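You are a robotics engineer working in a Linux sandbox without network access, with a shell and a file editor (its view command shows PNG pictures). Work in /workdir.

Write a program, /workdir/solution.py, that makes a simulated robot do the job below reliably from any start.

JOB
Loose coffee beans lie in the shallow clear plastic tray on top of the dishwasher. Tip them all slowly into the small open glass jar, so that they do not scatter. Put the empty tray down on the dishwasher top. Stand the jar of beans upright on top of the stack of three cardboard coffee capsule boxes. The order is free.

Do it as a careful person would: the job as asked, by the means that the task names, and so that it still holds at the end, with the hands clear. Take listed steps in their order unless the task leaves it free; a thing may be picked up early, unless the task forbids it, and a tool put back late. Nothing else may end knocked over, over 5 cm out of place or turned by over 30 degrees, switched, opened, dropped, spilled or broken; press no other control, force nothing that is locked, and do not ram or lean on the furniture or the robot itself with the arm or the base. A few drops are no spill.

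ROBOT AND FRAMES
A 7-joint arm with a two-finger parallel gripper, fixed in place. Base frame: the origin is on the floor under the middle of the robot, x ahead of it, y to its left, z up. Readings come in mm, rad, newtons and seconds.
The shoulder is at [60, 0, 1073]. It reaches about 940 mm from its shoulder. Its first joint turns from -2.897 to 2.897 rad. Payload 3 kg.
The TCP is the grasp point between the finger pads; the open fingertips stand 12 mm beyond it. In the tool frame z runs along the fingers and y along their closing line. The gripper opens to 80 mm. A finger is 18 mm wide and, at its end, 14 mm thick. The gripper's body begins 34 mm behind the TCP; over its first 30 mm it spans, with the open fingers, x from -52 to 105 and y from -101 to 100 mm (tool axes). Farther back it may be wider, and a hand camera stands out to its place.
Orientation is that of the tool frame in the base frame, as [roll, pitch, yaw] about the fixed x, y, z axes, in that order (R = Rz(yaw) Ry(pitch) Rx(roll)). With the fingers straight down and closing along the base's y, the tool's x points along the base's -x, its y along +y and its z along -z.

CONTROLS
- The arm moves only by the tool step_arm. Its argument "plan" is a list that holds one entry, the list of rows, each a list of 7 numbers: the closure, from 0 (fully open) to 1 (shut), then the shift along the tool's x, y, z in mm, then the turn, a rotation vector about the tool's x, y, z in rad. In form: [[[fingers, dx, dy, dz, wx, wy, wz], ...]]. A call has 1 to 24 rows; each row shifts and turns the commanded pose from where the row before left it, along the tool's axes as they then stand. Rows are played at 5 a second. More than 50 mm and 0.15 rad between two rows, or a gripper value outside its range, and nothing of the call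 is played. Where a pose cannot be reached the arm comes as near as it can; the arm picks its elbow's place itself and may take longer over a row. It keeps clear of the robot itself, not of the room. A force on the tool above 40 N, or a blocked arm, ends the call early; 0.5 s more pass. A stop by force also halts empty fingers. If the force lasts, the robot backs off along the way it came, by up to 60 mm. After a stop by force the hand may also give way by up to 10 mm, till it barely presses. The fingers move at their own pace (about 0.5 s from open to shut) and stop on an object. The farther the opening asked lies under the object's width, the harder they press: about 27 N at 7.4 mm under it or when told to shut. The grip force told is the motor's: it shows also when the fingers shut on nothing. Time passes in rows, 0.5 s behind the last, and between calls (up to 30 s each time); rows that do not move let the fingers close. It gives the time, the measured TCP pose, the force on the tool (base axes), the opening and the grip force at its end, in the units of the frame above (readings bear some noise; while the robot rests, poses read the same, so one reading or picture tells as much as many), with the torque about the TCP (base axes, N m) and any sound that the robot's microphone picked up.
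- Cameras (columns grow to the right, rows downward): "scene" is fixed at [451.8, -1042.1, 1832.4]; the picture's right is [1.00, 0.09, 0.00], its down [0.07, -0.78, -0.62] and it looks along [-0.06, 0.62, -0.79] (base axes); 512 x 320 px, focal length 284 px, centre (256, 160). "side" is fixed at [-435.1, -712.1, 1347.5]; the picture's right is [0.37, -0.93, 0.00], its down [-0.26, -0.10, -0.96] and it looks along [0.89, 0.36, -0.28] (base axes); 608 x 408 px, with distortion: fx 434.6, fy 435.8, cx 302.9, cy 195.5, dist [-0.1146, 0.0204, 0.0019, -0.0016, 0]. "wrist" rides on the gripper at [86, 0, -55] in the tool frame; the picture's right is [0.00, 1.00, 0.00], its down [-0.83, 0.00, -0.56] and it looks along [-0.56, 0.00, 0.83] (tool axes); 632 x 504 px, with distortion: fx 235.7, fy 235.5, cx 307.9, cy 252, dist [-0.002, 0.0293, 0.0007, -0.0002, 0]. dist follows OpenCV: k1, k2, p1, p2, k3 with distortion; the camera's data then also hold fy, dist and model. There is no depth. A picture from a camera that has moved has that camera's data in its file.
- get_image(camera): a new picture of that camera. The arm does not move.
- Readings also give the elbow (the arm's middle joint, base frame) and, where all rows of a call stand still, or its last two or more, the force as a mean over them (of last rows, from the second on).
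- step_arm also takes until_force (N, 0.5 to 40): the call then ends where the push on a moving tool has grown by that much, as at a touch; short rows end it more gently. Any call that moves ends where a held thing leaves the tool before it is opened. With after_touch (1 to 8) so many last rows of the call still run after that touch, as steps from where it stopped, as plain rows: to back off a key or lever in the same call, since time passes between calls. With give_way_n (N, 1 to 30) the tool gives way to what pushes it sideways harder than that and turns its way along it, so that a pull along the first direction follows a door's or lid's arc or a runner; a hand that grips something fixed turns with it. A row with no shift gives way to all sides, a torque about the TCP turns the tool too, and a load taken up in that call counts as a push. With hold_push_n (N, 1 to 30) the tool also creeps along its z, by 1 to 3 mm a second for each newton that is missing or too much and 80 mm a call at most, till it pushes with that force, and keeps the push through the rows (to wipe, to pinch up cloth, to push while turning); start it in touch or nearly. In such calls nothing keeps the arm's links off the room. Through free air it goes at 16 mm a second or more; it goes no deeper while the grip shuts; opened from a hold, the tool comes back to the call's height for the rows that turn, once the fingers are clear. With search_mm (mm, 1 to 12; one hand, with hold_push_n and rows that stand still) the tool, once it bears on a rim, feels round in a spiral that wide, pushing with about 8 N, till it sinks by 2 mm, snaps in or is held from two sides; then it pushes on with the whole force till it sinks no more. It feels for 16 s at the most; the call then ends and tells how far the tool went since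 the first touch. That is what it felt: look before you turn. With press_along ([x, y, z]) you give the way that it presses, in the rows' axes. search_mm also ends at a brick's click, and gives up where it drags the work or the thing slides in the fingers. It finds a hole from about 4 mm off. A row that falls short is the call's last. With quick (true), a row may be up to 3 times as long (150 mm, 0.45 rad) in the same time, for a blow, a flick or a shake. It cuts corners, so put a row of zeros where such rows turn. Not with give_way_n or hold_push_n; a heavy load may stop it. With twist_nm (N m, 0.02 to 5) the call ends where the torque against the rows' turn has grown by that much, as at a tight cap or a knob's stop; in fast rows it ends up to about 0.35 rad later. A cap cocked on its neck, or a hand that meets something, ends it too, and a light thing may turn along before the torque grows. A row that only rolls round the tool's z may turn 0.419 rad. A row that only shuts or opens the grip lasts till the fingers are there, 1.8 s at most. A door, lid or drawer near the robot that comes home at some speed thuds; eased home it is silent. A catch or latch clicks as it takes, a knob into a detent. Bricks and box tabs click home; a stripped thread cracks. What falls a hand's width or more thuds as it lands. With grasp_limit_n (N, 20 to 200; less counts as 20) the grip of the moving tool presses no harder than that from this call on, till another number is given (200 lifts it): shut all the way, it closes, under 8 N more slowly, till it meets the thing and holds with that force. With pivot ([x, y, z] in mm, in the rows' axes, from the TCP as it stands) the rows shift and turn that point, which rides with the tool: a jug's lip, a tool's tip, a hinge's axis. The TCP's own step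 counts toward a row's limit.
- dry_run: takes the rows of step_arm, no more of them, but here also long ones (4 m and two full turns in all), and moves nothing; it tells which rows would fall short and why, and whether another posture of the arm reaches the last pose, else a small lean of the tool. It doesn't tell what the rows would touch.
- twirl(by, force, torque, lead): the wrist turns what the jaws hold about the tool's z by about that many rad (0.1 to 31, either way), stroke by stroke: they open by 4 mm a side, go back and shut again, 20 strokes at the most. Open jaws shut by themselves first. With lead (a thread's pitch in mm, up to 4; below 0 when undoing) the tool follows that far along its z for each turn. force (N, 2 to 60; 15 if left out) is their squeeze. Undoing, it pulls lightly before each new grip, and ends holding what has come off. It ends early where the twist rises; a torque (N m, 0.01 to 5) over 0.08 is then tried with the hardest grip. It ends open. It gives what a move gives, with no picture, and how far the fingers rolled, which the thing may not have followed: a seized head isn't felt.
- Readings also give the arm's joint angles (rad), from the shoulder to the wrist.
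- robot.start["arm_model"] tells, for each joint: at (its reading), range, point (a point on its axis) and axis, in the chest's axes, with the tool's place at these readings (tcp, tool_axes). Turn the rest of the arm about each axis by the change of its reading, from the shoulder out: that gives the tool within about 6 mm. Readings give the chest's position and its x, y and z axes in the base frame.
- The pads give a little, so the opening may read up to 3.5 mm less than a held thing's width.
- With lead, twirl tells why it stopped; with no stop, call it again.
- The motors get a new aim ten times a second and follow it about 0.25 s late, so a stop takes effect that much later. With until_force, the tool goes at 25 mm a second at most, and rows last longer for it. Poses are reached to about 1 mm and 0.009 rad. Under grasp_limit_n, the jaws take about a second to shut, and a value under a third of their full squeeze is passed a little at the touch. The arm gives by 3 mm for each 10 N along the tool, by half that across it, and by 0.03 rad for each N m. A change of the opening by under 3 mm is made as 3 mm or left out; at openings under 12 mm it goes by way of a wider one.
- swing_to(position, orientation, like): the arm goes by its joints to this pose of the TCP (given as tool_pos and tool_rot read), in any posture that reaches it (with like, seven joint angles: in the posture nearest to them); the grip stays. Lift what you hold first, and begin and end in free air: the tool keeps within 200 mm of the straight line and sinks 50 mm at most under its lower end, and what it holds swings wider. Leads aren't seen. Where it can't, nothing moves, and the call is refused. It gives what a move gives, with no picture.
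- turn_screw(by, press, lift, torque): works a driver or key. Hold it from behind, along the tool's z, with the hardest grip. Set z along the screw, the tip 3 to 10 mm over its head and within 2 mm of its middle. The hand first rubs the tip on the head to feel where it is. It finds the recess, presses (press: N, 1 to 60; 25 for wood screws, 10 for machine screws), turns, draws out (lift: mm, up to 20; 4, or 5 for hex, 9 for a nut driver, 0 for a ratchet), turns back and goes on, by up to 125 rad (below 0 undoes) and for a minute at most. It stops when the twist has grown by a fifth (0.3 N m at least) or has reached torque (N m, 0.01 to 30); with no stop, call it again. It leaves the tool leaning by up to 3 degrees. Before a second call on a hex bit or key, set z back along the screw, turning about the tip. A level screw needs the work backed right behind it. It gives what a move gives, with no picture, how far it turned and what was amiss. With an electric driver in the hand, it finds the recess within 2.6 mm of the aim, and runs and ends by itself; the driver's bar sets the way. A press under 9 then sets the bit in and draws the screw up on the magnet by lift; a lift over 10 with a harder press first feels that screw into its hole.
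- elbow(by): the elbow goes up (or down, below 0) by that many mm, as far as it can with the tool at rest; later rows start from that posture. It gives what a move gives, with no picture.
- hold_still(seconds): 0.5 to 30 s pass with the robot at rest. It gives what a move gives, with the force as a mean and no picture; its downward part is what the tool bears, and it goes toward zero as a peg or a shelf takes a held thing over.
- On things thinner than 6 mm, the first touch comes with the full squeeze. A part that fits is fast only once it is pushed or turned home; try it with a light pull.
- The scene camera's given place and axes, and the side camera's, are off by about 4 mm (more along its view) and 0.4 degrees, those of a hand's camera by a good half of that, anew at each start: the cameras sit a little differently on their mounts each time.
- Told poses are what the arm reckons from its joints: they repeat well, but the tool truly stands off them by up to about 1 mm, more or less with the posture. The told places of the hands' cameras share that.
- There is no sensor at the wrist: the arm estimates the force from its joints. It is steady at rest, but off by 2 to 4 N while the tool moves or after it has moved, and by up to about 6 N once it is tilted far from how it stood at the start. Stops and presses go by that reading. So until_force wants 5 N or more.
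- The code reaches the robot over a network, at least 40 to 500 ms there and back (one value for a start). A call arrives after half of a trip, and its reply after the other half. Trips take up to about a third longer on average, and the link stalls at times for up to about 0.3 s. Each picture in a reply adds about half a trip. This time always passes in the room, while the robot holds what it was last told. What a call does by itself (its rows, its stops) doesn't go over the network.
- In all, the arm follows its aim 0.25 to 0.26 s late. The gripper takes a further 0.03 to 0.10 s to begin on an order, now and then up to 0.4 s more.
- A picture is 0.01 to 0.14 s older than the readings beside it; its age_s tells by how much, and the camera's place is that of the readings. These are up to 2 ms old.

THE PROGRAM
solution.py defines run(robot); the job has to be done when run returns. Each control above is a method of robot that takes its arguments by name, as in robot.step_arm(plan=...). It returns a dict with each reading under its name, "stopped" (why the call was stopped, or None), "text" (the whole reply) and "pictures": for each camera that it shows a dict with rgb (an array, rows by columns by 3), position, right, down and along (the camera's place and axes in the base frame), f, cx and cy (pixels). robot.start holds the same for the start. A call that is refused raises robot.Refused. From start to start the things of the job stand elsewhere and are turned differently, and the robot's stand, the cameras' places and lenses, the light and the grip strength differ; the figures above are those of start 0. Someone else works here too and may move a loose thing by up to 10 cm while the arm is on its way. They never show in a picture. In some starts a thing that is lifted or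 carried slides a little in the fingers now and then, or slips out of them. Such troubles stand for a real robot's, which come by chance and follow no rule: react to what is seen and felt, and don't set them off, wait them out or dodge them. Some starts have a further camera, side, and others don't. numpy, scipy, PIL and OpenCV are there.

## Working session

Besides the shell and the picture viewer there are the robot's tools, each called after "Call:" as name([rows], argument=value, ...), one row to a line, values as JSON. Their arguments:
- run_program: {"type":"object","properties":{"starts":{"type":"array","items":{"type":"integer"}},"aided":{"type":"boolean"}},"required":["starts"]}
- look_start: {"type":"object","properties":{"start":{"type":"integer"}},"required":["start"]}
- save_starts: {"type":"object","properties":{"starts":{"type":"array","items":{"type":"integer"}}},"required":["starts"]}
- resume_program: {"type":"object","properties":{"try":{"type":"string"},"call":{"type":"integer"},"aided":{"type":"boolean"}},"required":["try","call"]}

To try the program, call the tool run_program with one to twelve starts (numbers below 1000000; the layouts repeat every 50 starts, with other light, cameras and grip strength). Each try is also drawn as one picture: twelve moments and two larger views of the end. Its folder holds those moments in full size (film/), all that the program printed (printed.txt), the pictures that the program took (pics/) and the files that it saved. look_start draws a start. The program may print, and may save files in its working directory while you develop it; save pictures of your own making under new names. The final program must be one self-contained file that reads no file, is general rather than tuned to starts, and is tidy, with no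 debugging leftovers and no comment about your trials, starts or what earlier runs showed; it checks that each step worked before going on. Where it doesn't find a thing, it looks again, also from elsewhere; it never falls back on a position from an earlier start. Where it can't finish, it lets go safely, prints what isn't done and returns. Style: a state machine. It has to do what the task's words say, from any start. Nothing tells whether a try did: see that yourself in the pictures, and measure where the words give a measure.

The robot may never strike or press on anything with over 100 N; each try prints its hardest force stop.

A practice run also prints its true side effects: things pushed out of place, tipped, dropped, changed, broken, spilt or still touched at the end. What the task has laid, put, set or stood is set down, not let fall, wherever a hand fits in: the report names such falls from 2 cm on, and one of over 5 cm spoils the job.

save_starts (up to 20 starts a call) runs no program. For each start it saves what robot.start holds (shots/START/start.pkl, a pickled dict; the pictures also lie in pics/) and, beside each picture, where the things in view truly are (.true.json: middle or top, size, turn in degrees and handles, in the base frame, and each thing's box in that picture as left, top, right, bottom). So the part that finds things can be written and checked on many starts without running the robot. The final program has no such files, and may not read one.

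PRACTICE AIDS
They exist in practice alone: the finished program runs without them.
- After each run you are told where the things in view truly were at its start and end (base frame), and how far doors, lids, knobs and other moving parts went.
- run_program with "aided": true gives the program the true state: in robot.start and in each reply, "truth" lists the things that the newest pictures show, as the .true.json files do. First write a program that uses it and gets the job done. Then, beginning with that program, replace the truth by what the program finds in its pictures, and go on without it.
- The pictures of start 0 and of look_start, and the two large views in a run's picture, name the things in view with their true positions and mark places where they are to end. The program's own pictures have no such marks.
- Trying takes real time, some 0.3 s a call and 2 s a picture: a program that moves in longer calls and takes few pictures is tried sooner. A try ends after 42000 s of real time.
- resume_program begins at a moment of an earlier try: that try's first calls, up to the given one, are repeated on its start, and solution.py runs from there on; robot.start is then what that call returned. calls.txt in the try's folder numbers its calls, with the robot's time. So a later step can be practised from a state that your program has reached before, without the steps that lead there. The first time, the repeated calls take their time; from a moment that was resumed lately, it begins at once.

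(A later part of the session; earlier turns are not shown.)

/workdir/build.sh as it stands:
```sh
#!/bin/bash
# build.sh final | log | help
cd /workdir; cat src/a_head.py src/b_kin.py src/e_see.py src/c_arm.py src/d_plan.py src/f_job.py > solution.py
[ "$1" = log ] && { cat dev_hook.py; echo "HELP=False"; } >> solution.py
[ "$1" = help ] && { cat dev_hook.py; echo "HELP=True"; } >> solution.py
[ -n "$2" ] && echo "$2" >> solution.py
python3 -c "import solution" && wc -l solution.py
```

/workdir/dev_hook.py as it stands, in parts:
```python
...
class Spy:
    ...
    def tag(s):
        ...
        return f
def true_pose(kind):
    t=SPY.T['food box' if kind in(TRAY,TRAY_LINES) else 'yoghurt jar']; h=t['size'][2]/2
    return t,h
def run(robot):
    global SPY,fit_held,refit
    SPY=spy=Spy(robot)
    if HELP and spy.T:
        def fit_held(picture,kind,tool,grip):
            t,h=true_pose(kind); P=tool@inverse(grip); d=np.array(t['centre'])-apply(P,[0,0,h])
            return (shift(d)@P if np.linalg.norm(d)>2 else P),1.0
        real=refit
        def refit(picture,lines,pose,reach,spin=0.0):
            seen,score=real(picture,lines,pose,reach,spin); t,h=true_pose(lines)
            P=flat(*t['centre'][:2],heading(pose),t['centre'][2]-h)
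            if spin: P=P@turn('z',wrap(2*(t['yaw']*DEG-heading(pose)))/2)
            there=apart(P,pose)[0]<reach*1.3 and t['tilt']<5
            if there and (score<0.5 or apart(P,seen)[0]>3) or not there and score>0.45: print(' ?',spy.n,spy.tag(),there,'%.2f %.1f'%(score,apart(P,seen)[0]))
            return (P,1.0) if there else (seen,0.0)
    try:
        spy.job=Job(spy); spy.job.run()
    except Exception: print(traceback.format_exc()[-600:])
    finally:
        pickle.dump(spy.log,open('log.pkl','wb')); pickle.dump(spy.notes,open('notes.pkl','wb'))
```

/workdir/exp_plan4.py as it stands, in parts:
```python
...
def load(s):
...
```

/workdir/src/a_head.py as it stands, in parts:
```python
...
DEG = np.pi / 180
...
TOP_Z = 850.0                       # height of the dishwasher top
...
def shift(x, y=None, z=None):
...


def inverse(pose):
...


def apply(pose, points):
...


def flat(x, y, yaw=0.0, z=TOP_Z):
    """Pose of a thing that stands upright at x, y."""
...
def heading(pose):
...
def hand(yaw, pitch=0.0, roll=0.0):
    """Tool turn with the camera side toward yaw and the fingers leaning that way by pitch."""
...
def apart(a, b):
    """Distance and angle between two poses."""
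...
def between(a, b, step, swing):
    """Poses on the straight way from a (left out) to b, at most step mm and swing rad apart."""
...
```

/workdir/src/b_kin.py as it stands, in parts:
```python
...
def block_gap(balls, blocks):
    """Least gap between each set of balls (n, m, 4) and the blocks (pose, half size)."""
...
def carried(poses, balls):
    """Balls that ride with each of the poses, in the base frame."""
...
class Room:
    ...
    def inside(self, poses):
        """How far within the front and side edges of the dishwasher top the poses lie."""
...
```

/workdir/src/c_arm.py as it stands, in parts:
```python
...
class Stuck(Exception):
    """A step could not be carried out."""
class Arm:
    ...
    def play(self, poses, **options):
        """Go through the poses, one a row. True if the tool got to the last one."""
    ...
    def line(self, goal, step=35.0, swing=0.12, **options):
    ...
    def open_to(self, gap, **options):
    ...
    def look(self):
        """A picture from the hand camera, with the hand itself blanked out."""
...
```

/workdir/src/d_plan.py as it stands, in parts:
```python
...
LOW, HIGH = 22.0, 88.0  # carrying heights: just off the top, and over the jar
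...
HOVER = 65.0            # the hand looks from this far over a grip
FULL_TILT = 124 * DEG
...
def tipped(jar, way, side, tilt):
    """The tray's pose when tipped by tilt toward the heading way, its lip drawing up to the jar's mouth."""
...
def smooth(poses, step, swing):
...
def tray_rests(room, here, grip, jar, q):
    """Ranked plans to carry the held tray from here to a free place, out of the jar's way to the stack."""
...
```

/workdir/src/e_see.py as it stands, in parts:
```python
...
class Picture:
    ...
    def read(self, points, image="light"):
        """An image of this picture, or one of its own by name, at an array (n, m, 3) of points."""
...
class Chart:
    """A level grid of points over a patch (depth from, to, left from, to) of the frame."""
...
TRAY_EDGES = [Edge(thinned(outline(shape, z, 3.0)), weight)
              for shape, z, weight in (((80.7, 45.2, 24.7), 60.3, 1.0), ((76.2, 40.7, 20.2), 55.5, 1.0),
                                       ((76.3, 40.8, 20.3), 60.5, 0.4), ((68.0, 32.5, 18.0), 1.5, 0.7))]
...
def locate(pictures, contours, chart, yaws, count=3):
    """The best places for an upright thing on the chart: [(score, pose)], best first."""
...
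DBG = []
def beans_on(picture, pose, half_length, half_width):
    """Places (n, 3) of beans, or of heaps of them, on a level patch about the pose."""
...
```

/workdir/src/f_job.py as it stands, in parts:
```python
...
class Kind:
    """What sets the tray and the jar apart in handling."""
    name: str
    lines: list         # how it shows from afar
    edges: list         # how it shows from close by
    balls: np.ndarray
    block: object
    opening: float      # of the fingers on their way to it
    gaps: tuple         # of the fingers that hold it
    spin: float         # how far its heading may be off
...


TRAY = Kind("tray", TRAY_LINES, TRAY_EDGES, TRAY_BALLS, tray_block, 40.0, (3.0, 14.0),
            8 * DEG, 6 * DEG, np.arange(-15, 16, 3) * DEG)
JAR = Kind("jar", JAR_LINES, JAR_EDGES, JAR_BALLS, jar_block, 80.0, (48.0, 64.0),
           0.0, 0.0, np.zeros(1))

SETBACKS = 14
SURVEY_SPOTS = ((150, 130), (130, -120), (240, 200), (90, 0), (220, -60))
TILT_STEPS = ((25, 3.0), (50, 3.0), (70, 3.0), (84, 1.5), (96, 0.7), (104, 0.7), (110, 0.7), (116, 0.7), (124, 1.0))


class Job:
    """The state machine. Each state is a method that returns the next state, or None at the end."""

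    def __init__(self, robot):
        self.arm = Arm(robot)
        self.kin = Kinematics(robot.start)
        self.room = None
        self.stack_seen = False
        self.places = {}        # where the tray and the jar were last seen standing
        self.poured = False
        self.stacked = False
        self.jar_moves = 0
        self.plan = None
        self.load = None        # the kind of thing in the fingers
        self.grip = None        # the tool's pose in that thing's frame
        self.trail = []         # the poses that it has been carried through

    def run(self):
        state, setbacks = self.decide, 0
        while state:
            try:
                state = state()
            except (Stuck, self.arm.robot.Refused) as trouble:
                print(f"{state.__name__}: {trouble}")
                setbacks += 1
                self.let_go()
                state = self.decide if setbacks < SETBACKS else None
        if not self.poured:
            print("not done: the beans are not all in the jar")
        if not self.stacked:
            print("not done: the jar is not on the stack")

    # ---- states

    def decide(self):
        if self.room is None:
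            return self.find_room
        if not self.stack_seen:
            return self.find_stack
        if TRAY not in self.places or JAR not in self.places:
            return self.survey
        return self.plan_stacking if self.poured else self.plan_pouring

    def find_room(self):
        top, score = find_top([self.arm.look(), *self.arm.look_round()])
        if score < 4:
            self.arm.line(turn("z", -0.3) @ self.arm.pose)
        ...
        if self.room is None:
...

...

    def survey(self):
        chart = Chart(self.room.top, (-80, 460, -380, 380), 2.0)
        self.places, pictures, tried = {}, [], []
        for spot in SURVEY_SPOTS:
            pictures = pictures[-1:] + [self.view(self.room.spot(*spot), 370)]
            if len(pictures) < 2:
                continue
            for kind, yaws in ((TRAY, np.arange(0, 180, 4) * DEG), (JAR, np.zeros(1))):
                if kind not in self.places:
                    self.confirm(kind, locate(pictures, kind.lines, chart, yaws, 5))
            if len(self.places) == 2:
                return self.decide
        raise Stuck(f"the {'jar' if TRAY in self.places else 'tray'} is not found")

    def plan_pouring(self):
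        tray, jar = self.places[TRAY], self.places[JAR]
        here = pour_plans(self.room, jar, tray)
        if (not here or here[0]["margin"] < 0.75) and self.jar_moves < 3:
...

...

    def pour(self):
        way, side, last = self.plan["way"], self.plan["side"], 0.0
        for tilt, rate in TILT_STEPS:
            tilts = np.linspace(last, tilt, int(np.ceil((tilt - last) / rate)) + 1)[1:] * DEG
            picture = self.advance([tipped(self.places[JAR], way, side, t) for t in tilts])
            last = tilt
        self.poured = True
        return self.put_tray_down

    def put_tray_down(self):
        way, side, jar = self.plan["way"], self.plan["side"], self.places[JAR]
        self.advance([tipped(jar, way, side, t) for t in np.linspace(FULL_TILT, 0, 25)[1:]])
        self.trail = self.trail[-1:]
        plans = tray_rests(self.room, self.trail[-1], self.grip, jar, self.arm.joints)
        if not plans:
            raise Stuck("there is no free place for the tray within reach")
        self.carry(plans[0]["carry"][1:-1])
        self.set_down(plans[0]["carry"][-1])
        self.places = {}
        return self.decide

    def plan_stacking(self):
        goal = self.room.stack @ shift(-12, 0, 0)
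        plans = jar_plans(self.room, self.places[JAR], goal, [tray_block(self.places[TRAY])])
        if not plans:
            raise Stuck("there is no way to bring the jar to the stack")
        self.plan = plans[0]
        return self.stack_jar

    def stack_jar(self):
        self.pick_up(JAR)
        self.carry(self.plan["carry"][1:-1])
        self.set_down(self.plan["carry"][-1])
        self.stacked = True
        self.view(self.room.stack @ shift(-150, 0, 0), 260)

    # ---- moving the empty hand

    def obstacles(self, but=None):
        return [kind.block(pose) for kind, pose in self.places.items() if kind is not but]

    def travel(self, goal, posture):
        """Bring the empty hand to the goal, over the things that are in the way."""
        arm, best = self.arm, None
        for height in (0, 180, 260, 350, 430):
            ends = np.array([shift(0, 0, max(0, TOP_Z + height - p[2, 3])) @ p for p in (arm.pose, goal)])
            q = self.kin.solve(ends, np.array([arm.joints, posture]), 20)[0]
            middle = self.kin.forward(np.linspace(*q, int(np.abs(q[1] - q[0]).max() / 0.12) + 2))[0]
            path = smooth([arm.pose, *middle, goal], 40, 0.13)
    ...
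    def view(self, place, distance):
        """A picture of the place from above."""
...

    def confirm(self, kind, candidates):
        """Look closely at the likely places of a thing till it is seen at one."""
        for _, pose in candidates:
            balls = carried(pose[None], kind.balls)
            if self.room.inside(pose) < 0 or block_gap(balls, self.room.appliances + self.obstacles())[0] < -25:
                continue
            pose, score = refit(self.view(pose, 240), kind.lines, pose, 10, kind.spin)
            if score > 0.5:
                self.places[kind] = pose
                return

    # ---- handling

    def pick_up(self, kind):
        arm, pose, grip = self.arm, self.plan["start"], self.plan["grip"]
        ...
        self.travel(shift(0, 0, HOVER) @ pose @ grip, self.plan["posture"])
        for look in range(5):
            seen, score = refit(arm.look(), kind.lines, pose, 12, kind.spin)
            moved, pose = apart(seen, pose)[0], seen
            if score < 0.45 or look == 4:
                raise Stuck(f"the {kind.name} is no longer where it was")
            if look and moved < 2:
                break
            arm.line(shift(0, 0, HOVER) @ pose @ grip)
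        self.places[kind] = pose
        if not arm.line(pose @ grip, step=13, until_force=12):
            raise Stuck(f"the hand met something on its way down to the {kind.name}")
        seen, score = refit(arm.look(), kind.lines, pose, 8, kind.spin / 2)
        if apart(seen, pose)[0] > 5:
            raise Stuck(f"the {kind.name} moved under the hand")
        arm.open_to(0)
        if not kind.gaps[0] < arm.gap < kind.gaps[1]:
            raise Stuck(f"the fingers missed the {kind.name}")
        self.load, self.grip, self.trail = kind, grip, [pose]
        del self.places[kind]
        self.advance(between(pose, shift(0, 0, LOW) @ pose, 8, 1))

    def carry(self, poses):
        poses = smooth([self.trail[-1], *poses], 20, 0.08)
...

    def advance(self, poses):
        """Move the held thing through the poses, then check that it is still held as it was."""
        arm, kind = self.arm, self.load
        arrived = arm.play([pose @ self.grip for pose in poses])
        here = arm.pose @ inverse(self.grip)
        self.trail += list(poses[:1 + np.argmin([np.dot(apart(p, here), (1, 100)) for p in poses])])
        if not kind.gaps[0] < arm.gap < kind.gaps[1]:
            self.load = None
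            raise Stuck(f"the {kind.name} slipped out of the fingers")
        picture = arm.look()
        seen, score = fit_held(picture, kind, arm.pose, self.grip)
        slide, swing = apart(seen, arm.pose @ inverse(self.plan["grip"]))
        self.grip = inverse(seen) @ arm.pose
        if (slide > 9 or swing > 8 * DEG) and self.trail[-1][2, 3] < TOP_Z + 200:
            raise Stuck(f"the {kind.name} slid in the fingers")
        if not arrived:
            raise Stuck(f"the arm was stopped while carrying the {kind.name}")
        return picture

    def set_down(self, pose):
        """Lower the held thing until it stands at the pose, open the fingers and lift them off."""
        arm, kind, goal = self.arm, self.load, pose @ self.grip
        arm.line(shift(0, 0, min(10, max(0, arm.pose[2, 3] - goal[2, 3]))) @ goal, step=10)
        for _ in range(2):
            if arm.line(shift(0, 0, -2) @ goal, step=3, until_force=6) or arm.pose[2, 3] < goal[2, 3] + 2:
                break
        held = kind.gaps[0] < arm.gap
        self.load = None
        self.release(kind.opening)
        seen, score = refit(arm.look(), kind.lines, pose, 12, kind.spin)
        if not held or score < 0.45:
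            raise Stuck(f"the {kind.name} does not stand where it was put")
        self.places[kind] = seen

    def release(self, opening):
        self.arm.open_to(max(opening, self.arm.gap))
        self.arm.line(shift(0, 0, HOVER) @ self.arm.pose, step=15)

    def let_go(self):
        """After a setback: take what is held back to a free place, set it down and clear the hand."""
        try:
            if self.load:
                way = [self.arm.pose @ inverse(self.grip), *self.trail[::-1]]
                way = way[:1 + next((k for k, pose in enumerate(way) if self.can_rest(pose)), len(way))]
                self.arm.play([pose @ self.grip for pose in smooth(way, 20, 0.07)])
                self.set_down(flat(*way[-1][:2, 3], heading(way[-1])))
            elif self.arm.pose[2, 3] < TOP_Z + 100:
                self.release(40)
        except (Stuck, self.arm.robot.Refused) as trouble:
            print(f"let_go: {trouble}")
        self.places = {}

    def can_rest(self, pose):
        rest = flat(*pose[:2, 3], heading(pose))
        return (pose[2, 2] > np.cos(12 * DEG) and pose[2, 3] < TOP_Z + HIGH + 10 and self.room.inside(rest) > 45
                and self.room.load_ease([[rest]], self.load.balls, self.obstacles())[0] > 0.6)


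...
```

```bash
cd /workdir && python3 - <<'E'
s=open('src/f_job.py').read()
def sub(a,b,new):
    global s
    i=s.index(a); j=s.index(b,i); s=s[:i]+new+s[j:]
sub('SETBACKS','class Job','''SETBACKS = 14
POURS = 3
SURVEY_SPOTS = ((150, 130), (130, -120), (240, 200), (90, 0), (220, -60))
# Steps of the tipping: up to which tilt, degrees a row, and the least score that the jar must then show with.
TILT_STEPS = ((25, 3.0, 0.52), (50, 3.0, None), (70, 3.0, 0.5), (84, 1.5, 0.35), (96, 0.7, None),
              (104, 0.7, None), (110, 0.7, None), (116, 0.7, None), (124, 1.0, None))


''')
sub('        self.room = None\n        self.stack_seen','    def find_room','''        self.room = None
        self.stack_seen = False
        self.places = {}        # where the tray and the jar are known to stand
        self.hints = {}         # where to look for them first
        self.has_beans = {}
        self.strays = 0
        self.pours = 0
        self.jar_moves = 0
        self.jar_raised = False
        self.stacked = False
        self.plan = None
        self.load = None        # the kind of thing in the fingers
        self.grip = None        # the tool's pose in that thing's frame
        self.trail = []         # the poses that it has been carried through

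    def run(self):
        state, setbacks = self.decide, 0
        while state:
            try:
                state = state()
            except (Stuck, self.arm.robot.Refused) as trouble:
                print(f"{state.__name__}: {trouble}")
                setbacks += 1
                self.let_go()
                state = self.decide if setbacks < SETBACKS else None
        if self.has_beans.get(TRAY, True) or not self.has_beans.get(JAR) or self.strays:
            print("not done: the beans are not all in the jar")
        if not self.stacked:
            print("not done: the jar is not on the stack")

    # ---- states

    def decide(self):
        if self.room is None:
            return self.find_room
        if self.jar_raised:
            return self.inspect
        if len(self.places) < 2:
            return self.survey
        emptied = not self.has_beans[TRAY] and (self.has_beans[JAR] or self.pours)
        if not emptied and self.pours < POURS:
            return self.plan_pouring
        return self.plan_stacking if self.stack_seen else self.find_stack

''')
sub('    def survey','    def plan_pouring','''    def survey(self):
        self.places, pictures = {}, []
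        for kind, pose in list(self.hints.items()):
            self.confirm(kind, [pose])
        chart = Chart(self.room.top, (-80, 460, -380, 380), 2.0)
        for spot in SURVEY_SPOTS:
            if len(self.places) == 2:
                break
            pictures = pictures[-1:] + [self.view(self.room.spot(*spot), 370)]
            for kind, yaws in ((TRAY, np.arange(0, 180, 4) * DEG), (JAR, np.zeros(1))):
                if kind not in self.places and len(pictures) == 2:
                    self.confirm(kind, [pose for _, pose in locate(pictures, kind.lines, chart, yaws, 5)])
        if len(self.places) < 2:
            raise Stuck(f"the {'jar' if TRAY in self.places else 'tray'} is not found")
        return self.decide

''')
sub('    def pour(','    def plan_stacking','''    def pour(self):
        way, side, last = self.plan["way"], self.plan["side"], 0.0
        for tilt, rate, least in TILT_STEPS:
            tilts = np.linspace(last, tilt, int(np.ceil((tilt - last) / rate)) + 1)[1:] * DEG
            picture = self.advance([tipped(self.places[JAR], way, side, t) for t in tilts])
            last = tilt
            if least:
                jar, score = refit(picture, JAR.edges, self.places[JAR], 10, least=0.2)
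                if score < least:
                    raise Stuck("the jar is not before the tray's corner")
                if apart(jar, self.places[JAR])[0] > 5 and score > 0.55:
                    self.places[JAR] = self.hints[JAR] = jar
        self.pours += 1
        return self.put_tray_down

    def put_tray_down(self):
        way, side, jar = self.plan["way"], self.plan["side"], self.places[JAR]
        self.trail = []
        self.advance([tipped(jar, way, side, t) for t in np.linspace(FULL_TILT, 0, 25)[1:]])
        plans = tray_rests(self.room, self.trail[-1], self.grip, jar, self.arm.joints)
        if not plans:
            raise Stuck("there is no free place for the tray within reach")
        self.carry(plans[0]["carry"][1:-1])
        self.set_down(plans[0]["carry"][-1])
        return self.survey

'''.replace("        self.trail = []\n",""))
sub('    def stack_jar','    # ---- moving the empty','''    def stack_jar(self):
        self.pick_up(JAR)
        self.carry(self.plan["carry"][1:-1])
        self.jar_raised = True
        self.set_down(self.plan["carry"][-1])
        return self.inspect

    def inspect(self):
        self.jar_raised = False
        for offset in ((-150, 0, 0), (-110, 60, 0)):
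            picture = self.view(self.room.stack @ shift(offset), 260)
            jar, score = refit(picture, JAR.edges, self.room.stack, 36)
            if score > 0.5:
                self.stacked = True
                return None
        self.stack_seen = False
        raise Stuck("the jar does not stand on the stack")

''')
sub('    def confirm','    # ---- handling','''    def confirm(self, kind, candidates):
        """Look closely at the likely places of a thing till it is seen at one, and note whether it holds beans."""
        for pose in candidates:
            balls = carried(pose[None], kind.balls)
            if self.room.inside(pose) < 0 or block_gap(balls, self.room.appliances + self.obstacles())[0] < -25:
                continue
            picture = self.view(pose, 240)
            pose, score = refit(picture, kind.edges, pose, 10, kind.spin)
            if score > 0.58:
                self.places[kind] = self.hints[kind] = pose
                self.has_beans[kind] = len(beans_on(picture, pose, *kind.floor)) > 0
                return

''')
sub('        for look in range(5)','    def carry','''        for look in range(5):
            seen, score = refit(arm.look(), kind.edges, pose, 12, kind.spin)
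            moved, pose = apart(seen, pose)[0], seen
            if score < 0.53 or look == 4:
                raise Stuck(f"the {kind.name} is no longer where it was")
            if look and moved < 2:
                break
            arm.line(shift(0, 0, HOVER) @ pose @ grip)
        self.places[kind] = self.hints[kind] = pose
        if not arm.line(pose @ grip, step=13, until_force=12):
            raise Stuck(f"the hand met something on its way down to the {kind.name}")
        seen, score = refit(arm.look(), kind.edges, pose, 8, kind.spin / 2)
        if score < 0.42 or apart(seen, pose)[0] > 5:
            raise Stuck(f"the {kind.name} moved under the hand")
        arm.open_to(0)
        if not kind.gaps[0] < arm.gap < kind.gaps[1]:
            raise Stuck(f"the fingers missed the {kind.name}")
        self.load, self.grip, self.trail = kind, grip, [pose]
        del self.places[kind]
        self.advance(between(pose, shift(0, 0, LOW) @ pose, 8, 1))

''')
sub('    def advance','    def release','''    def advance(self, poses):
        """Move the held thing through the poses, then check that it is still held as it was."""
        arm, kind = self.arm, self.load
        arrived = arm.play([pose @ self.grip for pose in poses])
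        here = arm.pose @ inverse(self.grip)
        self.trail += list(poses[:1 + np.argmin([np.dot(apart(p, here), (1, 100)) for p in poses])])
        picture = self.check_grip()
        slide, swing = apart(self.grip, self.plan["grip"])
        if (slide > 8 or swing > 6 * DEG + kind.sag * 1.5) and self.trail[-1][2, 3] < TOP_Z + 200:
            raise Stuck(f"the {kind.name} slid in the fingers")
        if not arrived:
            raise Stuck(f"the arm was stopped while carrying the {kind.name}")
        return picture

    def check_grip(self):
        """See how the held thing sits in the fingers now."""
        arm, kind = self.arm, self.load
        if not kind.gaps[0] < arm.gap < kind.gaps[1]:
            self.load = None
            raise Stuck(f"the {kind.name} slipped out of the fingers")
        picture = arm.look()
        self.grip = inverse(fit_held(picture, kind, arm.pose, self.grip)[0]) @ arm.pose
        return picture

    def set_down(self, pose):
        """Lower the held thing until it is felt to stand at the pose, open the fingers and lift them off."""
        arm, kind = self.arm, self.load
        for _ in range(5):
            goal = pose @ self.grip
            near = shift(0, 0, np.clip(arm.pose[2, 3] - goal[2, 3], 0, 6)) @ goal
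            if arm.play(between(arm.pose, near, 5, 0.03) + between(near, shift(0, 0, -9) @ goal, 2, 1), until_force=6):
                raise Stuck(f"nothing bears the {kind.name}")
            self.check_grip()
            if (arm.pose @ inverse(self.grip))[2, 3] < pose[2, 3] + 4:
                break
        self.load = None
        self.release(kind.opening)
        seen, score = refit(arm.look(), kind.edges, pose, 12, kind.spin)
        self.hints[kind] = seen
        if score < 0.53:
            raise Stuck(f"the {kind.name} does not stand where it was put")
        self.places[kind] = seen

''')
sub('    def let_go','    def can_rest','''    def let_go(self):
        """After a setback: take what is held back to a free place, set it down and clear the hand."""
        for _ in range(2):
            try:
                if self.load:
                    way = [self.arm.pose @ inverse(self.grip), *self.trail[::-1]]
                    way = way[:1 + next((k for k, pose in enumerate(way) if self.can_rest(pose)), len(way))]
                    self.arm.play([pose @ self.grip for pose in smooth(way, 20, 0.07)])
                    self.trail, self.jar_raised = self.trail[:len(self.trail) + 1 - len(way)], False
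                    self.set_down(flat(*way[-1][:2, 3], heading(way[-1])))
                elif self.arm.pose[2, 3] < TOP_Z + 100:
                    self.release(40)
                break
            except (Stuck, self.arm.robot.Refused) as trouble:
                print(f"let_go: {trouble}")
        self.places = {}

''')
s=s.replace("    block: object\n","    block: object\n    floor: tuple        # half length and width of the patch where beans may lie\n").replace("tray_block, 40.0","tray_block, (68, 33), 40.0").replace("jar_block, 80.0","jar_block, (20, 20), 80.0")
s=s.replace("if self.room.inside(pose) < 0 or","if self.room.inside(pose) < 0 or pose[2, 3] > TOP_Z + 1 or")
open('src/f_job.py','w').write(s)
s=open('dev_hook.py').read()
a=s.index('def true_pose')
s=s[:a]+'''def true_pose(kind):
    t=SPY.T['food box' if kind in(TRAY,TRAY_EDGES) else 'yoghurt jar']; h=t['size'][2]/2
    return t,h
def run(robot):
    global SPY,fit_held,refit
    SPY=spy=Spy(robot)
    if spy.T:
        real_held,real=fit_held,refit
        def fit_held(picture,kind,tool,grip):
            P,sc=real_held(picture,kind,tool,grip); t,h=true_pose(kind); d=np.linalg.norm(np.array(t['centre'])-apply(P,[0,0,h]))
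            if d>5 or sc<0.27: print(' ?held',spy.n,spy.tag(),'%.2f %.1f'%(sc,d),np.round(DBG,2))
            return P,sc
        def refit(picture,lines,pose,reach,spin=0.0,least=0.3):
            seen,score=real(picture,lines,pose,reach,spin,least); t,h=true_pose(lines)
            P=flat(*t['centre'][:2],heading(pose),t['centre'][2]-h)
            there=apart(P,pose)[0]<reach*1.3 and t['tilt']<5
            if there and (score<(0.45 if 'pour8' in spy.tag() else 0.6) or apart(P,seen)[0]>4) or not there and score>0.45: print(' ?',spy.n,spy.tag(),there,'%.2f %.1f'%(score,apart(P,seen)[0]))
            return seen,score
    try:
        spy.job=Job(spy); spy.job.run()
    except Exception: print(traceback.format_exc()[-600:])
    finally:
        pickle.dump(spy.log,open('log.pkl','wb')); pickle.dump(spy.notes,open('notes.pkl','wb'))
'''
open('dev_hook.py','w').write(s)
E
./build.sh log "SETBACKS=6"
```

```text
1300 solution.py
```

Call:
run_program(starts=[61,62,63,64], aided=true)

```text
start 61: the program ran to its end; ended at 148 s after 99 calls; force stops 0; side effects: none; picture: runs/013_start61/film.png
truly, at the start (base frame, mm): food box middle [315.0, -693.0, 880.0], turned 87.0 degrees; yoghurt jar middle [364.0, -458.0, 885.0], turned -141.0 degrees; dishwasher top top [385.0, -540.0, 850.0], turned -90.0 degrees; sealed box of medium roast capsules middle [788.0, -317.0, 1072.0], turned -90.0 degrees
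truly, at the end (base frame, mm): food box middle [368.0, -713.0, 880.0], turned 121.0 degrees; yoghurt jar middle [778.0, -320.0, 1152.0], turned -81.0 degrees; dishwasher top top [385.0, -540.0, 850.0], turned -90.0 degrees; sealed box of medium roast capsules middle [788.0, -317.0, 1072.0], turned -90.0 degrees; coffee machine plug middle [895.0, -299.0, 1121.0], turned -90.0 degrees; capsule lid middle [600.0, -542.0, 1099.0], turned to -0.0 degrees (shut 0.0, open 85.0); coffee machine power button middle [715.0, -525.0, 1098.0], slid to -0.0 (shut 0.0, open 3.0); dishwasher plug middle [895.0, -374.0, 1121.0], turned -90.0 degrees; sealed box of mild roast capsules middle [788.0, -319.0, 983.0], turned -89.0 degrees; coffee machine espresso button middle [711.0, -556.0, 1098.0], slid to -0.0 (shut 0.0, open 3.0); kettle plug middle [895.0, -448.0, 1121.0], turned -90.0 degrees; coffee machine lungo button middle [707.0, -587.0, 1098.0], slid to -0.0 (shut 0.0, open 3.0); water tank lid middle [784.0, -565.0, 1093.0], turned -90.0 degrees; sealed box of dark roast capsules middle [788.0, -317.0, 894.0], turned -89.0 degrees; coffee machine middle [669.0, -551.0, 973.0], turned -97.0 degrees
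truly, parts that move: capsule lid turns from 0 (shut) to 85 (open) degrees: -0 at the start, -0 to -0 on the way, -0 at the end; coffee machine power button slides from 0 (shut) to 3 (open) mm: -0 at the start, -0 to -0 on the way, -0 at the end; coffee machine espresso button slides from 0 (shut) to 3 (open) mm: -0 at the start, -0 to -0 on the way, -0 at the end; coffee machine lungo button slides from 0 (shut) to 3 (open) mm: -0 at the start, -0 to -0 on the way, -0 at the end; kettle lid turns from 0 (shut) to 82 (open) degrees: -0 at the start, -0 to -0 on the way, -0 at the end; kettle switch turns from 0 (shut) to 14 (open) degrees: 0 at the start, 0 to 0 on the way, 0 at the end; dishwasher start button slides from 0 (shut) to 3 (open) mm: -0 at the start, -0 to -0 on the way, -0 at the end; dishwasher programme dial turns from 0 (shut) to 120 (open) degrees: 0 at the start, 0 to 0 on the way, 0 at the end
 ? 38 pour84 True 0.43 2.0

start 62: the program ran to its end; ended at 327 s after 174 calls; force stops 0; side effects: none; picture: runs/013_start62/film.png
truly, at the start (base frame, mm): food box middle [338.0, -605.0, 880.0], turned -168.0 degrees; yoghurt jar middle [431.0, -344.0, 885.0], turned -10.0 degrees; dishwasher top top [385.0, -490.0, 850.0], turned -90.0 degrees; sealed box of medium roast capsules middle [788.0, -267.0, 1072.0], turned -90.0 degrees
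truly, at the end (base frame, mm): food box middle [369.0, -522.0, 880.0], turned -90.0 degrees; yoghurt jar middle [777.0, -267.0, 1152.0], turned -44.0 degrees; dishwasher top top [385.0, -490.0, 850.0], turned -90.0 degrees; sealed box of medium roast capsules middle [788.0, -267.0, 1072.0], turned -90.0 degrees; coffee machine plug middle [895.0, -249.0, 1121.0], turned -90.0 degrees; capsule lid middle [600.0, -492.0, 1099.0], turned to -0.0 degrees (shut 0.0, open 85.0); dishwasher plug middle [895.0, -324.0, 1121.0], turned -90.0 degrees; sealed box of mild roast capsules middle [788.0, -269.0, 983.0], turned -89.0 degrees; coffee machine espresso button middle [711.0, -506.0, 1098.0], slid to -0.0 (shut 0.0, open 3.0); kettle plug middle [895.0, -398.0, 1121.0], turned -90.0 degrees; coffee machine lungo button middle [707.0, -537.0, 1098.0], slid to -0.0 (shut 0.0, open 3.0); water tank lid middle [784.0, -516.0, 1093.0], turned -90.0 degrees; sealed box of dark roast capsules middle [788.0, -267.0, 894.0], turned -89.0 degrees; coffee machine middle [669.0, -501.0, 973.0], turned -97.0 degrees
truly, parts that move: capsule lid turns from 0 (shut) to 85 (open) degrees: -0 at the start, -0 to -0 on the way, -0 at the end; coffee machine espresso button slides from 0 (shut) to 3 (open) mm: -0 at the start, -0 to -0 on the way, -0 at the end; coffee machine power button slides from 0 (shut) to 3 (open) mm: -0 at the start, -0 to -0 on the way, -0 at the end; coffee machine lungo button slides from 0 (shut) to 3 (open) mm: -0 at the start, -0 to -0 on the way, -0 at the end; kettle lid turns from 0 (shut) to 82 (open) degrees: -0 at the start, -0 to -0 on the way, -0 at the end; kettle switch turns from 0 (shut) to 14 (open) degrees: 0 at the start, 0 to 0 on the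 way, 0 at the end; dishwasher programme dial turns from 0 (shut) to 120 (open) degrees: 0 at the start, 0 to 0 on the way, 0 at the end; dishwasher door turns from 0 (shut) to 88 (open) degrees: 0 at the start, 0 to 0 on the way, 0 at the end
move_jar: the jar is no longer where it was
stack_jar: the arm was stopped while carrying the jar
survey: the arm did not get to its goal
stack_jar: the arm was stopped while carrying the jar
survey: the arm did not get to its goal

start 63: the program ran to its end; ended at 235 s after 122 calls; force stops 0; side effects: none; picture: runs/013_start63/film.png
truly, at the start (base frame, mm): food box middle [217.0, -491.0, 880.0], turned 111.0 degrees; yoghurt jar middle [211.0, -262.0, 885.0], turned -27.0 degrees; dishwasher top top [285.0, -490.0, 850.0], turned -90.0 degrees; sealed box of medium roast capsules middle [688.0, -267.0, 1072.0], turned -90.0 degrees; capsule lid middle [500.0, -492.0, 1099.0], turned to -0.0 degrees (shut 0.0, open 85.0)
truly, at the end (base frame, mm): food box middle [336.0, -622.0, 880.0], turned 60.0 degrees; yoghurt jar middle [677.0, -267.0, 1152.0], turned -49.0 degrees; dishwasher top top [285.0, -490.0, 850.0], turned -90.0 degrees; sealed box of medium roast capsules middle [689.0, -267.0, 1072.0], turned -90.0 degrees; capsule lid middle [500.0, -492.0, 1099.0], turned to -0.0 degrees (shut 0.0, open 85.0); coffee machine power button middle [615.0, -475.0, 1098.0], slid to -0.0 (shut 0.0, open 3.0); coffee machine espresso button middle [611.0, -506.0, 1098.0], slid to -0.0 (shut 0.0, open 3.0); coffee machine lungo button middle [607.0, -537.0, 1098.0], slid to -0.0 (shut 0.0, open 3.0); dishwasher plug middle [795.0, -324.0, 1121.0], turned -90.0 degrees; water tank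 lid middle [684.0, -515.0, 1093.0], turned -90.0 degrees; coffee machine plug middle [795.0, -249.0, 1121.0], turned -90.0 degrees; kettle plug middle [795.0, -398.0, 1121.0], turned -90.0 degrees; sealed box of mild roast capsules middle [688.0, -269.0, 983.0], turned -89.0 degrees; coffee machine middle [569.0, -501.0, 973.0], turned -97.0 degrees; coffee machine water tank middle [684.0, -515.0, 977.0], turned -90.0 degrees; kettle lid middle [523.0, -686.0, 1074.0], turned to -0.0 degrees (shut 0.0, open 82.0)
truly, parts that move: capsule lid turns from 0 (shut) to 85 (open) degrees: -0 at the start, -0 to -0 on the way, -0 at the end; coffee machine power button slides from 0 (shut) to 3 (open) mm: -0 at the start, -0 to -0 on the way, -0 at the end; coffee machine espresso button slides from 0 (shut) to 3 (open) mm: -0 at the start, -0 to -0 on the way, -0 at the end; coffee machine lungo button slides from 0 (shut) to 3 (open) mm: -0 at the start, -0 to -0 on the way, -0 at the end; kettle lid turns from 0 (shut) to 82 (open) degrees: -0 at the start, -0 to -0 on the way, -0 at the end; kettle switch turns from 0 (shut) to 14 (open) degrees: 0 at the start, 0 to 0 on the way, 0 at the end; dishwasher start button slides from 0 (shut) to 3 (open) mm: -0 at the start, -0 to -0 on the way, -0 at the end; dishwasher programme dial turns from 0 (shut) to 120 (open) degrees: 0 at the start, 0 to 0 on the way, 0 at the end
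stack_jar: the jar is no longer where it was

start 64: the program ran to its end; ended at 187 s after 95 calls; force stops 0; side effects: none; picture: runs/013_start64/film.png
truly, at the start (base frame, mm): food box middle [270.0, -630.0, 880.0], turned 80.0 degrees; yoghurt jar middle [260.0, -471.0, 885.0], turned -1.0 degrees; dishwasher top top [335.0, -490.0, 850.0], turned -90.0 degrees; sealed box of medium roast capsules middle [738.0, -267.0, 1072.0], turned -90.0 degrees; capsule lid middle [550.0, -492.0, 1099.0], turned to -0.0 degrees (shut 0.0, open 85.0)
truly, at the end (base frame, mm): food box middle [321.0, -661.0, 880.0], turned 121.0 degrees; yoghurt jar middle [726.0, -267.0, 1152.0], turned 44.0 degrees; dishwasher top top [335.0, -490.0, 850.0], turned -90.0 degrees; sealed box of medium roast capsules middle [739.0, -268.0, 1072.0], turned -90.0 degrees; coffee machine plug middle [845.0, -249.0, 1121.0], turned -90.0 degrees; dishwasher plug middle [845.0, -324.0, 1121.0], turned -90.0 degrees; coffee machine power button middle [665.0, -476.0, 1098.0], slid to -0.0 (shut 0.0, open 3.0); kettle plug middle [845.0, -398.0, 1121.0], turned -90.0 degrees; sealed box of mild roast capsules middle [738.0, -269.0, 983.0], turned -89.0 degrees; capsule lid middle [550.0, -492.0, 1099.0], turned to -0.0 degrees (shut 0.0, open 85.0); coffee machine espresso button middle [661.0, -506.0, 1098.0], slid to -0.0 (shut 0.0, open 3.0); coffee machine lungo button middle [657.0, -537.0, 1098.0], slid to -0.0 (shut 0.0, open 3.0); water tank lid middle [734.0, -516.0, 1093.0], turned -90.0 degrees; sealed box of dark roast capsules middle [738.0, -267.0, 894.0], turned -89.0 degrees; dishwasher cord middle [839.0, -332.0, 944.0]; coffee machine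 cord middle [794.0, -316.0, 913.0]
truly, parts that move: capsule lid turns from 0 (shut) to 85 (open) degrees: -0 at the start, -0 to -0 on the way, -0 at the end; coffee machine lungo button slides from 0 (shut) to 3 (open) mm: -0 at the start, -0 to -0 on the way, -0 at the end; coffee machine espresso button slides from 0 (shut) to 3 (open) mm: -0 at the start, -0 to -0 on the way, -0 at the end; coffee machine power button slides from 0 (shut) to 3 (open) mm: -0 at the start, -0 to -0 on the way, -0 at the end; kettle lid turns from 0 (shut) to 82 (open) degrees: -0 at the start, -0 to -0 on the way, -0 at the end; kettle switch turns from 0 (shut) to 14 (open) degrees: 0 at the start, 0 to 0 on the way, 0 at the end; dishwasher start button slides from 0 (shut) to 3 (open) mm: -0 at the start, -0 to -0 on the way, -0 at the end; dishwasher programme dial turns from 0 (shut) to 120 (open) degrees: 0 at the start, 0 to 0 on the way, 0 at the end
 ? 31 pour25 True 0.58 1.7
 ? 35 pour70 True 0.58 0.9
```

```bash
cd /workdir && cat > calls.py <<'E'
import pickle,sys,numpy as np
np.set_printoptions(suppress=True,precision=2,linewidth=200)
N=pickle.load(open(f'runs/{sys.argv[1]}/notes.pkl','rb'))
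a,b=(int(sys.argv[2]),int(sys.argv[3])) if len(sys.argv)>2 else (0,1e9)
for n,k,tag,r in N:
    if k=='get_image': continue
    extra={x:y for x,y in r.items() if x not in('time_s','tool_pos','tool_rot','contact_force','torque','finger_gap','grip_force','joint angles','elbow','chest position','chest axes','stopped','mean force','steady force')}
    if a<=n<=b and (len(sys.argv)>2 or extra or r['stopped']): print(n,tag,'%.0f'%r['time_s'],np.round(r['tool_pos']),np.array(r['joint angles']),'F',np.round(r['contact_force']),'g',r['finger_gap'],(r['stopped'] or '')[:40],str(extra)[:200] if extra else '')
E
python3 calls.py 013_start62 | cut -c1-330 | head -30
```

```text
4 find_room/view/travel 6 [ 443. -460. 1268.] [-0.32  0.24 -0.53  1.29 -0.22  1.71 -1.39] F [2. 1. 2.] g 80.0  {"joints allow a turn about the tool's z of": [3.491, -2.269]}
6 survey/view/travel 9 [ 473. -343. 1139.] [-0.17  0.07 -0.44  1.79 -0.23  1.51 -0.83] F [-1. -2.  0.] g 80.0  {"joints allow a turn about the tool's z of": [2.793, -2.793]}
8 survey/view/travel 12 [ 448. -580. 1138.] [-0.55  0.56 -0.5   1.2  -0.1   1.47 -1.49] F [-0. -1. -1.] g 80.0  {"joints allow a turn about the tool's z of": [3.84, -2.269]}
10 survey/confirm/view/travel 16 [ 399. -603. 1009.] [-0.58  0.7  -0.57  1.3   0.06  1.39 -1.09] F [0. 0. 2.] g 80.0  {"joints allow a turn about the tool's z of": [3.491, -2.793]}
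12 survey/confirm/view/travel 23 [ 472. -298. 1008.] [-0.15  0.01 -0.38  2.22 -0.39  1.03 -1.09] F [2. 1. 0.] g 80.0  {"joints allow a turn about the tool's z of": [3.142, -2.443]}
14 move_jar/pick_up/travel 35 [ 446. -329.  966.] [-0.22  0.04 -0.46  2.3  -0.09  0.84  0.28] F [0. 0. 1.] g 80.0  {"joints allow a turn about the tool's z of": [1.745, -3.84]}
15 move_jar/pick_up/travel 38 [ 432. -344.  952.] [-0.25  0.05 -0.5   2.35  0.04  0.74  0.79] F [3. 2. 1.] g 80.0  {"joints allow a turn about the tool's z of": [1.222, -4.363]}
17 survey/confirm/view/travel 43 [ 275. -605. 1009.] [-0.63  0.4  -0.76  1.84  0.72  1.05  1.42] F [-2. -0.  2.] g 80.0  {"joints allow a turn about the tool's z of": [0.698, -5.236]}
19 survey/confirm/view/travel 47 [ 388. -388. 1009.] [-0.36 -0.01 -0.61  2.24  0.41  1.01  1.15] F [1. 1. 4.] g 80.0  {"joints allow a turn about the tool's z of": [0.873, -4.712]}
21 survey/view/travel 49 [ 369. -403. 1140.] [-0.39 -0.15 -0.61  2.04  0.26  1.3   1.29] F [ 1. -2.  2.] g 80.0  {"joints allow a turn about the tool's z of": [0.698, -5.934]}
23 survey/view/travel 52 [ 335. -626. 1137.] [-0.72  0.48 -0.72  1.37  0.67  1.46  1.4 ] F [ 1. -0.  1.] g 80.0  {"joints allow a turn about the tool's z of": [0.698, -5.236]}
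25 survey/confirm/view/travel 59 [ 418. -336. 1009.] [-0.29 -0.13 -0.54  2.41  0.38  0.81  1.52] F [ 1. -2.  2.] g 80.0  {"joints allow a turn about the tool's z of": [0.524, -6.109]}
27 move_jar/pick_up/travel 71 [ 472. -308.  952.] [-0.21  0.07 -0.43  2.32  0.04  0.76  0.9 ] F [0. 0. 2.] g 80.0  {"joints allow a turn about the tool's z of": [1.222, -4.538]}
29 move_jar/pick_up 72 [ 471. -308.  954.] [-0.22  0.07 -0.43  2.32  0.05  0.77  0.9 ] F [0. 1. 2.] g 80.0  {"joints allow a turn about the tool's z of": [1.222, -4.538]}
31 move_jar/pick_up 76 [ 471. -307.  887.] [-0.18  0.22 -0.45  2.35  0.16  0.6   0.81] F [-0.  1.  3.] g 80.0  {"joints allow a turn about the tool's z of": [1.745, -4.538]}
33 move_jar/pick_up 78 [ 471. -308.  888.] [-0.18  0.22 -0.45  2.35  0.16  0.6   0.81] F [-0.  1.  3.] g 59.0  {"joints allow a turn about the tool's z of": [1.745, -4.538]}
34 move_jar/pick_up/advance 79 [ 470. -307.  910.] [-0.17  0.16 -0.47  2.35  0.13  0.64  0.84] F [ 2. -1.  1.] g 59.0  {"joints allow a turn about the tool's z of": [1.222, -4.538]}
36 move_jar/carry/advance 81 [ 446. -293.  908.] [-0.16  0.09 -0.48  2.44  0.07  0.62  0.87] F [0. 0. 0.] g 59.0  {"joints allow a turn about the tool's z of": [1.222, -4.538]}
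38 move_jar/carry/advance 83 [ 412. -275.  908.] [-0.17 -0.02 -0.5   2.57 -0.01  0.58  0.92] F [-0. -3.  2.] g 59.0  {"joints allow a turn about the tool's z of": [1.047, -4.538]}
40 move_jar/set_down 86 [ 412. -276.  888.] [-0.16  0.04 -0.49  2.58  0.04  0.53  0.88] F [-1.  0.  2.] g 59.0 stopped in row 9: the force on the tool  {"joints allow a turn about the tool's z of": [1.222, -4.538], 'stopped in row 9': "the force on the tool changed by as much as was asked; the commanded pose now lies on the row'
42 move_jar/set_down/release 88 [ 412. -275.  888.] [-0.16  0.04 -0.49  2.58  0.03  0.53  0.89] F [-1. -0.  2.] g 80.0  {"joints allow a turn about the tool's z of": [1.222, -4.538]}
43 move_jar/set_down/release 90 [ 412. -275.  953.] [-0.18 -0.13 -0.49  2.55 -0.1   0.72  0.98] F [0. 1. 0.] g 80.0  {"joints allow a turn about the tool's z of": [1.047, -5.236]}
45 fetch_tray/pick_up/travel 96 [ 307. -572.  963.] [-0.59  0.41 -0.74  1.98  1.02  0.98  0.97] F [-0.  0.  3.] g 39.9  {"joints allow a turn about the tool's z of": [1.047, -4.712]}
47 fetch_tray/pick_up 98 [ 307. -571.  964.] [-0.58  0.4  -0.74  1.99  1.    0.97  0.98] F [-1.  1.  2.] g 39.9  {"joints allow a turn about the tool's z of": [1.047, -4.712]}
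49 fetch_tray/pick_up 101 [ 307. -571.  899.] [-0.65  0.52 -0.67  1.98  1.14  0.93  0.86] F [-1. -1.  1.] g 39.9  {"joints allow a turn about the tool's z of": [1.222, -4.538]}
51 fetch_tray/pick_up 103 [ 307. -571.  899.] [-0.65  0.52 -0.67  1.98  1.14  0.93  0.86] F [-1. -1.  1.] g 7.6  {"joints allow a turn about the tool's z of": [1.222, -4.538]}
52 fetch_tray/pick_up/advance 105 [ 306. -572.  921.] [-0.63  0.47 -0.69  1.99  1.1   0.94  0.88] F [ 0. -1.  3.] g 7.6  {"joints allow a turn about the tool's z of": [1.222, -4.538]}
54 fetch_tray/carry/advance 108 [ 296. -523.  920.] [-0.66  0.44 -0.68  1.99  0.88  1.15  0.62] F [ 1. -2.  1.] g 7.6  {"joints allow a turn about the tool's z of": [1.571, -4.363]}
56 fetch_tray/carry/advance 111 [ 293. -474.  922.] [-0.65  0.41 -0.64  2.    0.64  1.29  0.28] F [-1. -2.  2.] g 7.6  {"joints allow a turn about the tool's z of": [1.92, -4.014]}
58 fetch_tray/carry/advance 114 [ 302. -430.  923.] [-0.59  0.36 -0.6   2.02  0.43  1.34  0.04] F [ 1. -3.  0.] g 7.6  {"joints allow a turn about the tool's z of": [2.443, -3.84]}
```

```bash
cd /workdir && sed -i "s/'mean force','steady force')/'mean force','steady force') and not x.startswith(('joints allow','stopped in'))/; s/if a<=n<=b and (len(sys.argv)>2 or extra or r\['stopped'\])/if a<=n<=b and (len(sys.argv)>2 or extra or (r['stopped'] and 'set_down' not in tag))/" calls.py && python3 calls.py 013_start62 | cut -c1-400 | head -12; python3 calls.py 013_start62 108 124 | cut -c1-170; python3 -c "
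import pickle; print(pickle.load(open('shots/0/start.pkl','rb'))['arm_model']['range'])"
```

```text
109 stack_jar/carry/advance 208 [ 478. -298.  915.] [ 2.4  -0.14 -2.88  2.63  0.64 -0.22 -3.61] F [1. 3. 2.] g 58.0  {'out of reach, approached as far as the arm can': 'row 3 (row 3: joint 3, 7 at its end (1 is at the shoulder); short by 5.0 mm and 0.035 rad)'}
114 let_go/set_down/release 215 [ 478. -298.  921.] [ 2.4  -0.12 -2.87  2.62  0.69 -0.21 -3.66] F [1. 1. 2.] g 79.8  {'out of reach, approached as far as the arm can': 'row 3 (row 3: joint 3, 7 at its end (1 is at the shoulder); short by 14.0 mm and 0.017 rad)'}
116 survey/confirm/view/travel 216 [ 477. -298.  935.] [ 2.39 -0.08 -2.86  2.63  0.68 -0.18 -3.65] F [3. 1. 1.] g 79.8  {'out of reach, approached as far as the arm can': 'row 1 (row 1: joint 3, 7 at its end (1 is at the shoulder); short by 22.0 mm and 0.017 rad)'}
118 let_go/release 219 [ 476. -298.  943.] [ 2.38 -0.05 -2.85  2.64  0.69 -0.16 -3.65] F [2. 1. 2.] g 79.8  {'out of reach, approached as far as the arm can': 'row 1 (row 1: joint 3, 7 at its end (1 is at the shoulder); short by 5.0 mm and 0.0 rad)'}
135 stack_jar/carry/advance 249 [ 488. -300. 1066.] [ 0.61  0.24 -1.33  1.96 -2.85 -0.57 -0.07] F [-1.  2.  1.] g 57.1  {'out of reach, approached as far as the arm can': 'row 6 (row 6: joint 5, 6 at its end (1 is at the shoulder); short by 11.0 mm and 0.017 rad)'}
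143 survey/confirm/view/travel 267 [ 474. -587. 1403.] [-0.21  0.69 -1.29  0.83 -2.84 -0.57  0.57] F [1. 1. 2.] g 80.0  {'out of reach, approached as far as the arm can': 'row 23 (row 23: joint 5, 6 at its end (1 is at the shoulder); short by 6.0 mm and 0.017 rad)'}
109 stack_jar/carry/advance 208 [ 478. -298.  915.] [ 2.4  -0.14 -2.88  2.63  0.64 -0.22 -3.61] F [1. 3. 2.] g 58.0  {'out of reach, approached as far as the arm can': 'r
111 let_go/set_down 211 [ 479. -297.  897.] [ 2.37 -0.2  -2.84  2.62  0.61 -0.28 -3.6 ] F [3. 1. 3.] g 58.0 stopped in row 9: the force on the tool  
113 let_go/set_down/release 214 [ 479. -297.  897.] [ 2.37 -0.2  -2.84  2.62  0.61 -0.28 -3.6 ] F [3. 1. 2.] g 79.8  
114 let_go/set_down/release 215 [ 478. -298.  921.] [ 2.4  -0.12 -2.87  2.62  0.69 -0.21 -3.66] F [1. 1. 2.] g 79.8  {'out of reach, approached as far as the arm can': 'r
116 survey/confirm/view/travel 216 [ 477. -298.  935.] [ 2.39 -0.08 -2.86  2.63  0.68 -0.18 -3.65] F [3. 1. 1.] g 79.8  {'out of reach, approached as far as the arm can':
117 let_go/release 218 [ 477. -298.  935.] [ 2.39 -0.08 -2.86  2.63  0.68 -0.18 -3.65] F [2. 1. 1.] g 79.8  
118 let_go/release 219 [ 476. -298.  943.] [ 2.38 -0.05 -2.85  2.64  0.69 -0.16 -3.65] F [2. 1. 2.] g 79.8  {'out of reach, approached as far as the arm can': 'row 1 (row
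119 survey/confirm/view/travel 225 [ 367. -449. 1005.] [ 1.45  0.07 -2.4   2.45  0.21  0.36 -3.28] F [2. 2. 2.] g 79.8  
120 survey/confirm/view/travel 226 [ 338. -467. 1008.] [ 1.38  0.07 -2.4   2.43  0.09  0.42 -3.18] F [2. 2. 0.] g 79.8  
122 survey/confirm/view/travel 231 [ 424. -285. 1009.] [ 0.22 -0.47 -0.97  2.65 -0.47  0.48 -3.26] F [0. 1. 1.] g 79.8  
124 stack_jar/pick_up/travel 235 [ 483. -300.  961.] [-0.19  0.   -0.56  2.57 -0.97  0.03 -2.14] F [1. 1. 3.] g 79.8  
[[-2.86234, 2.86234], [-1.72788, 1.72788], [-2.86234, 2.86234], [0.10472, 3.03687], [-2.86234, 2.86234], [-0.57596, 3.12414], [-3.64774, 2.07694]]
```

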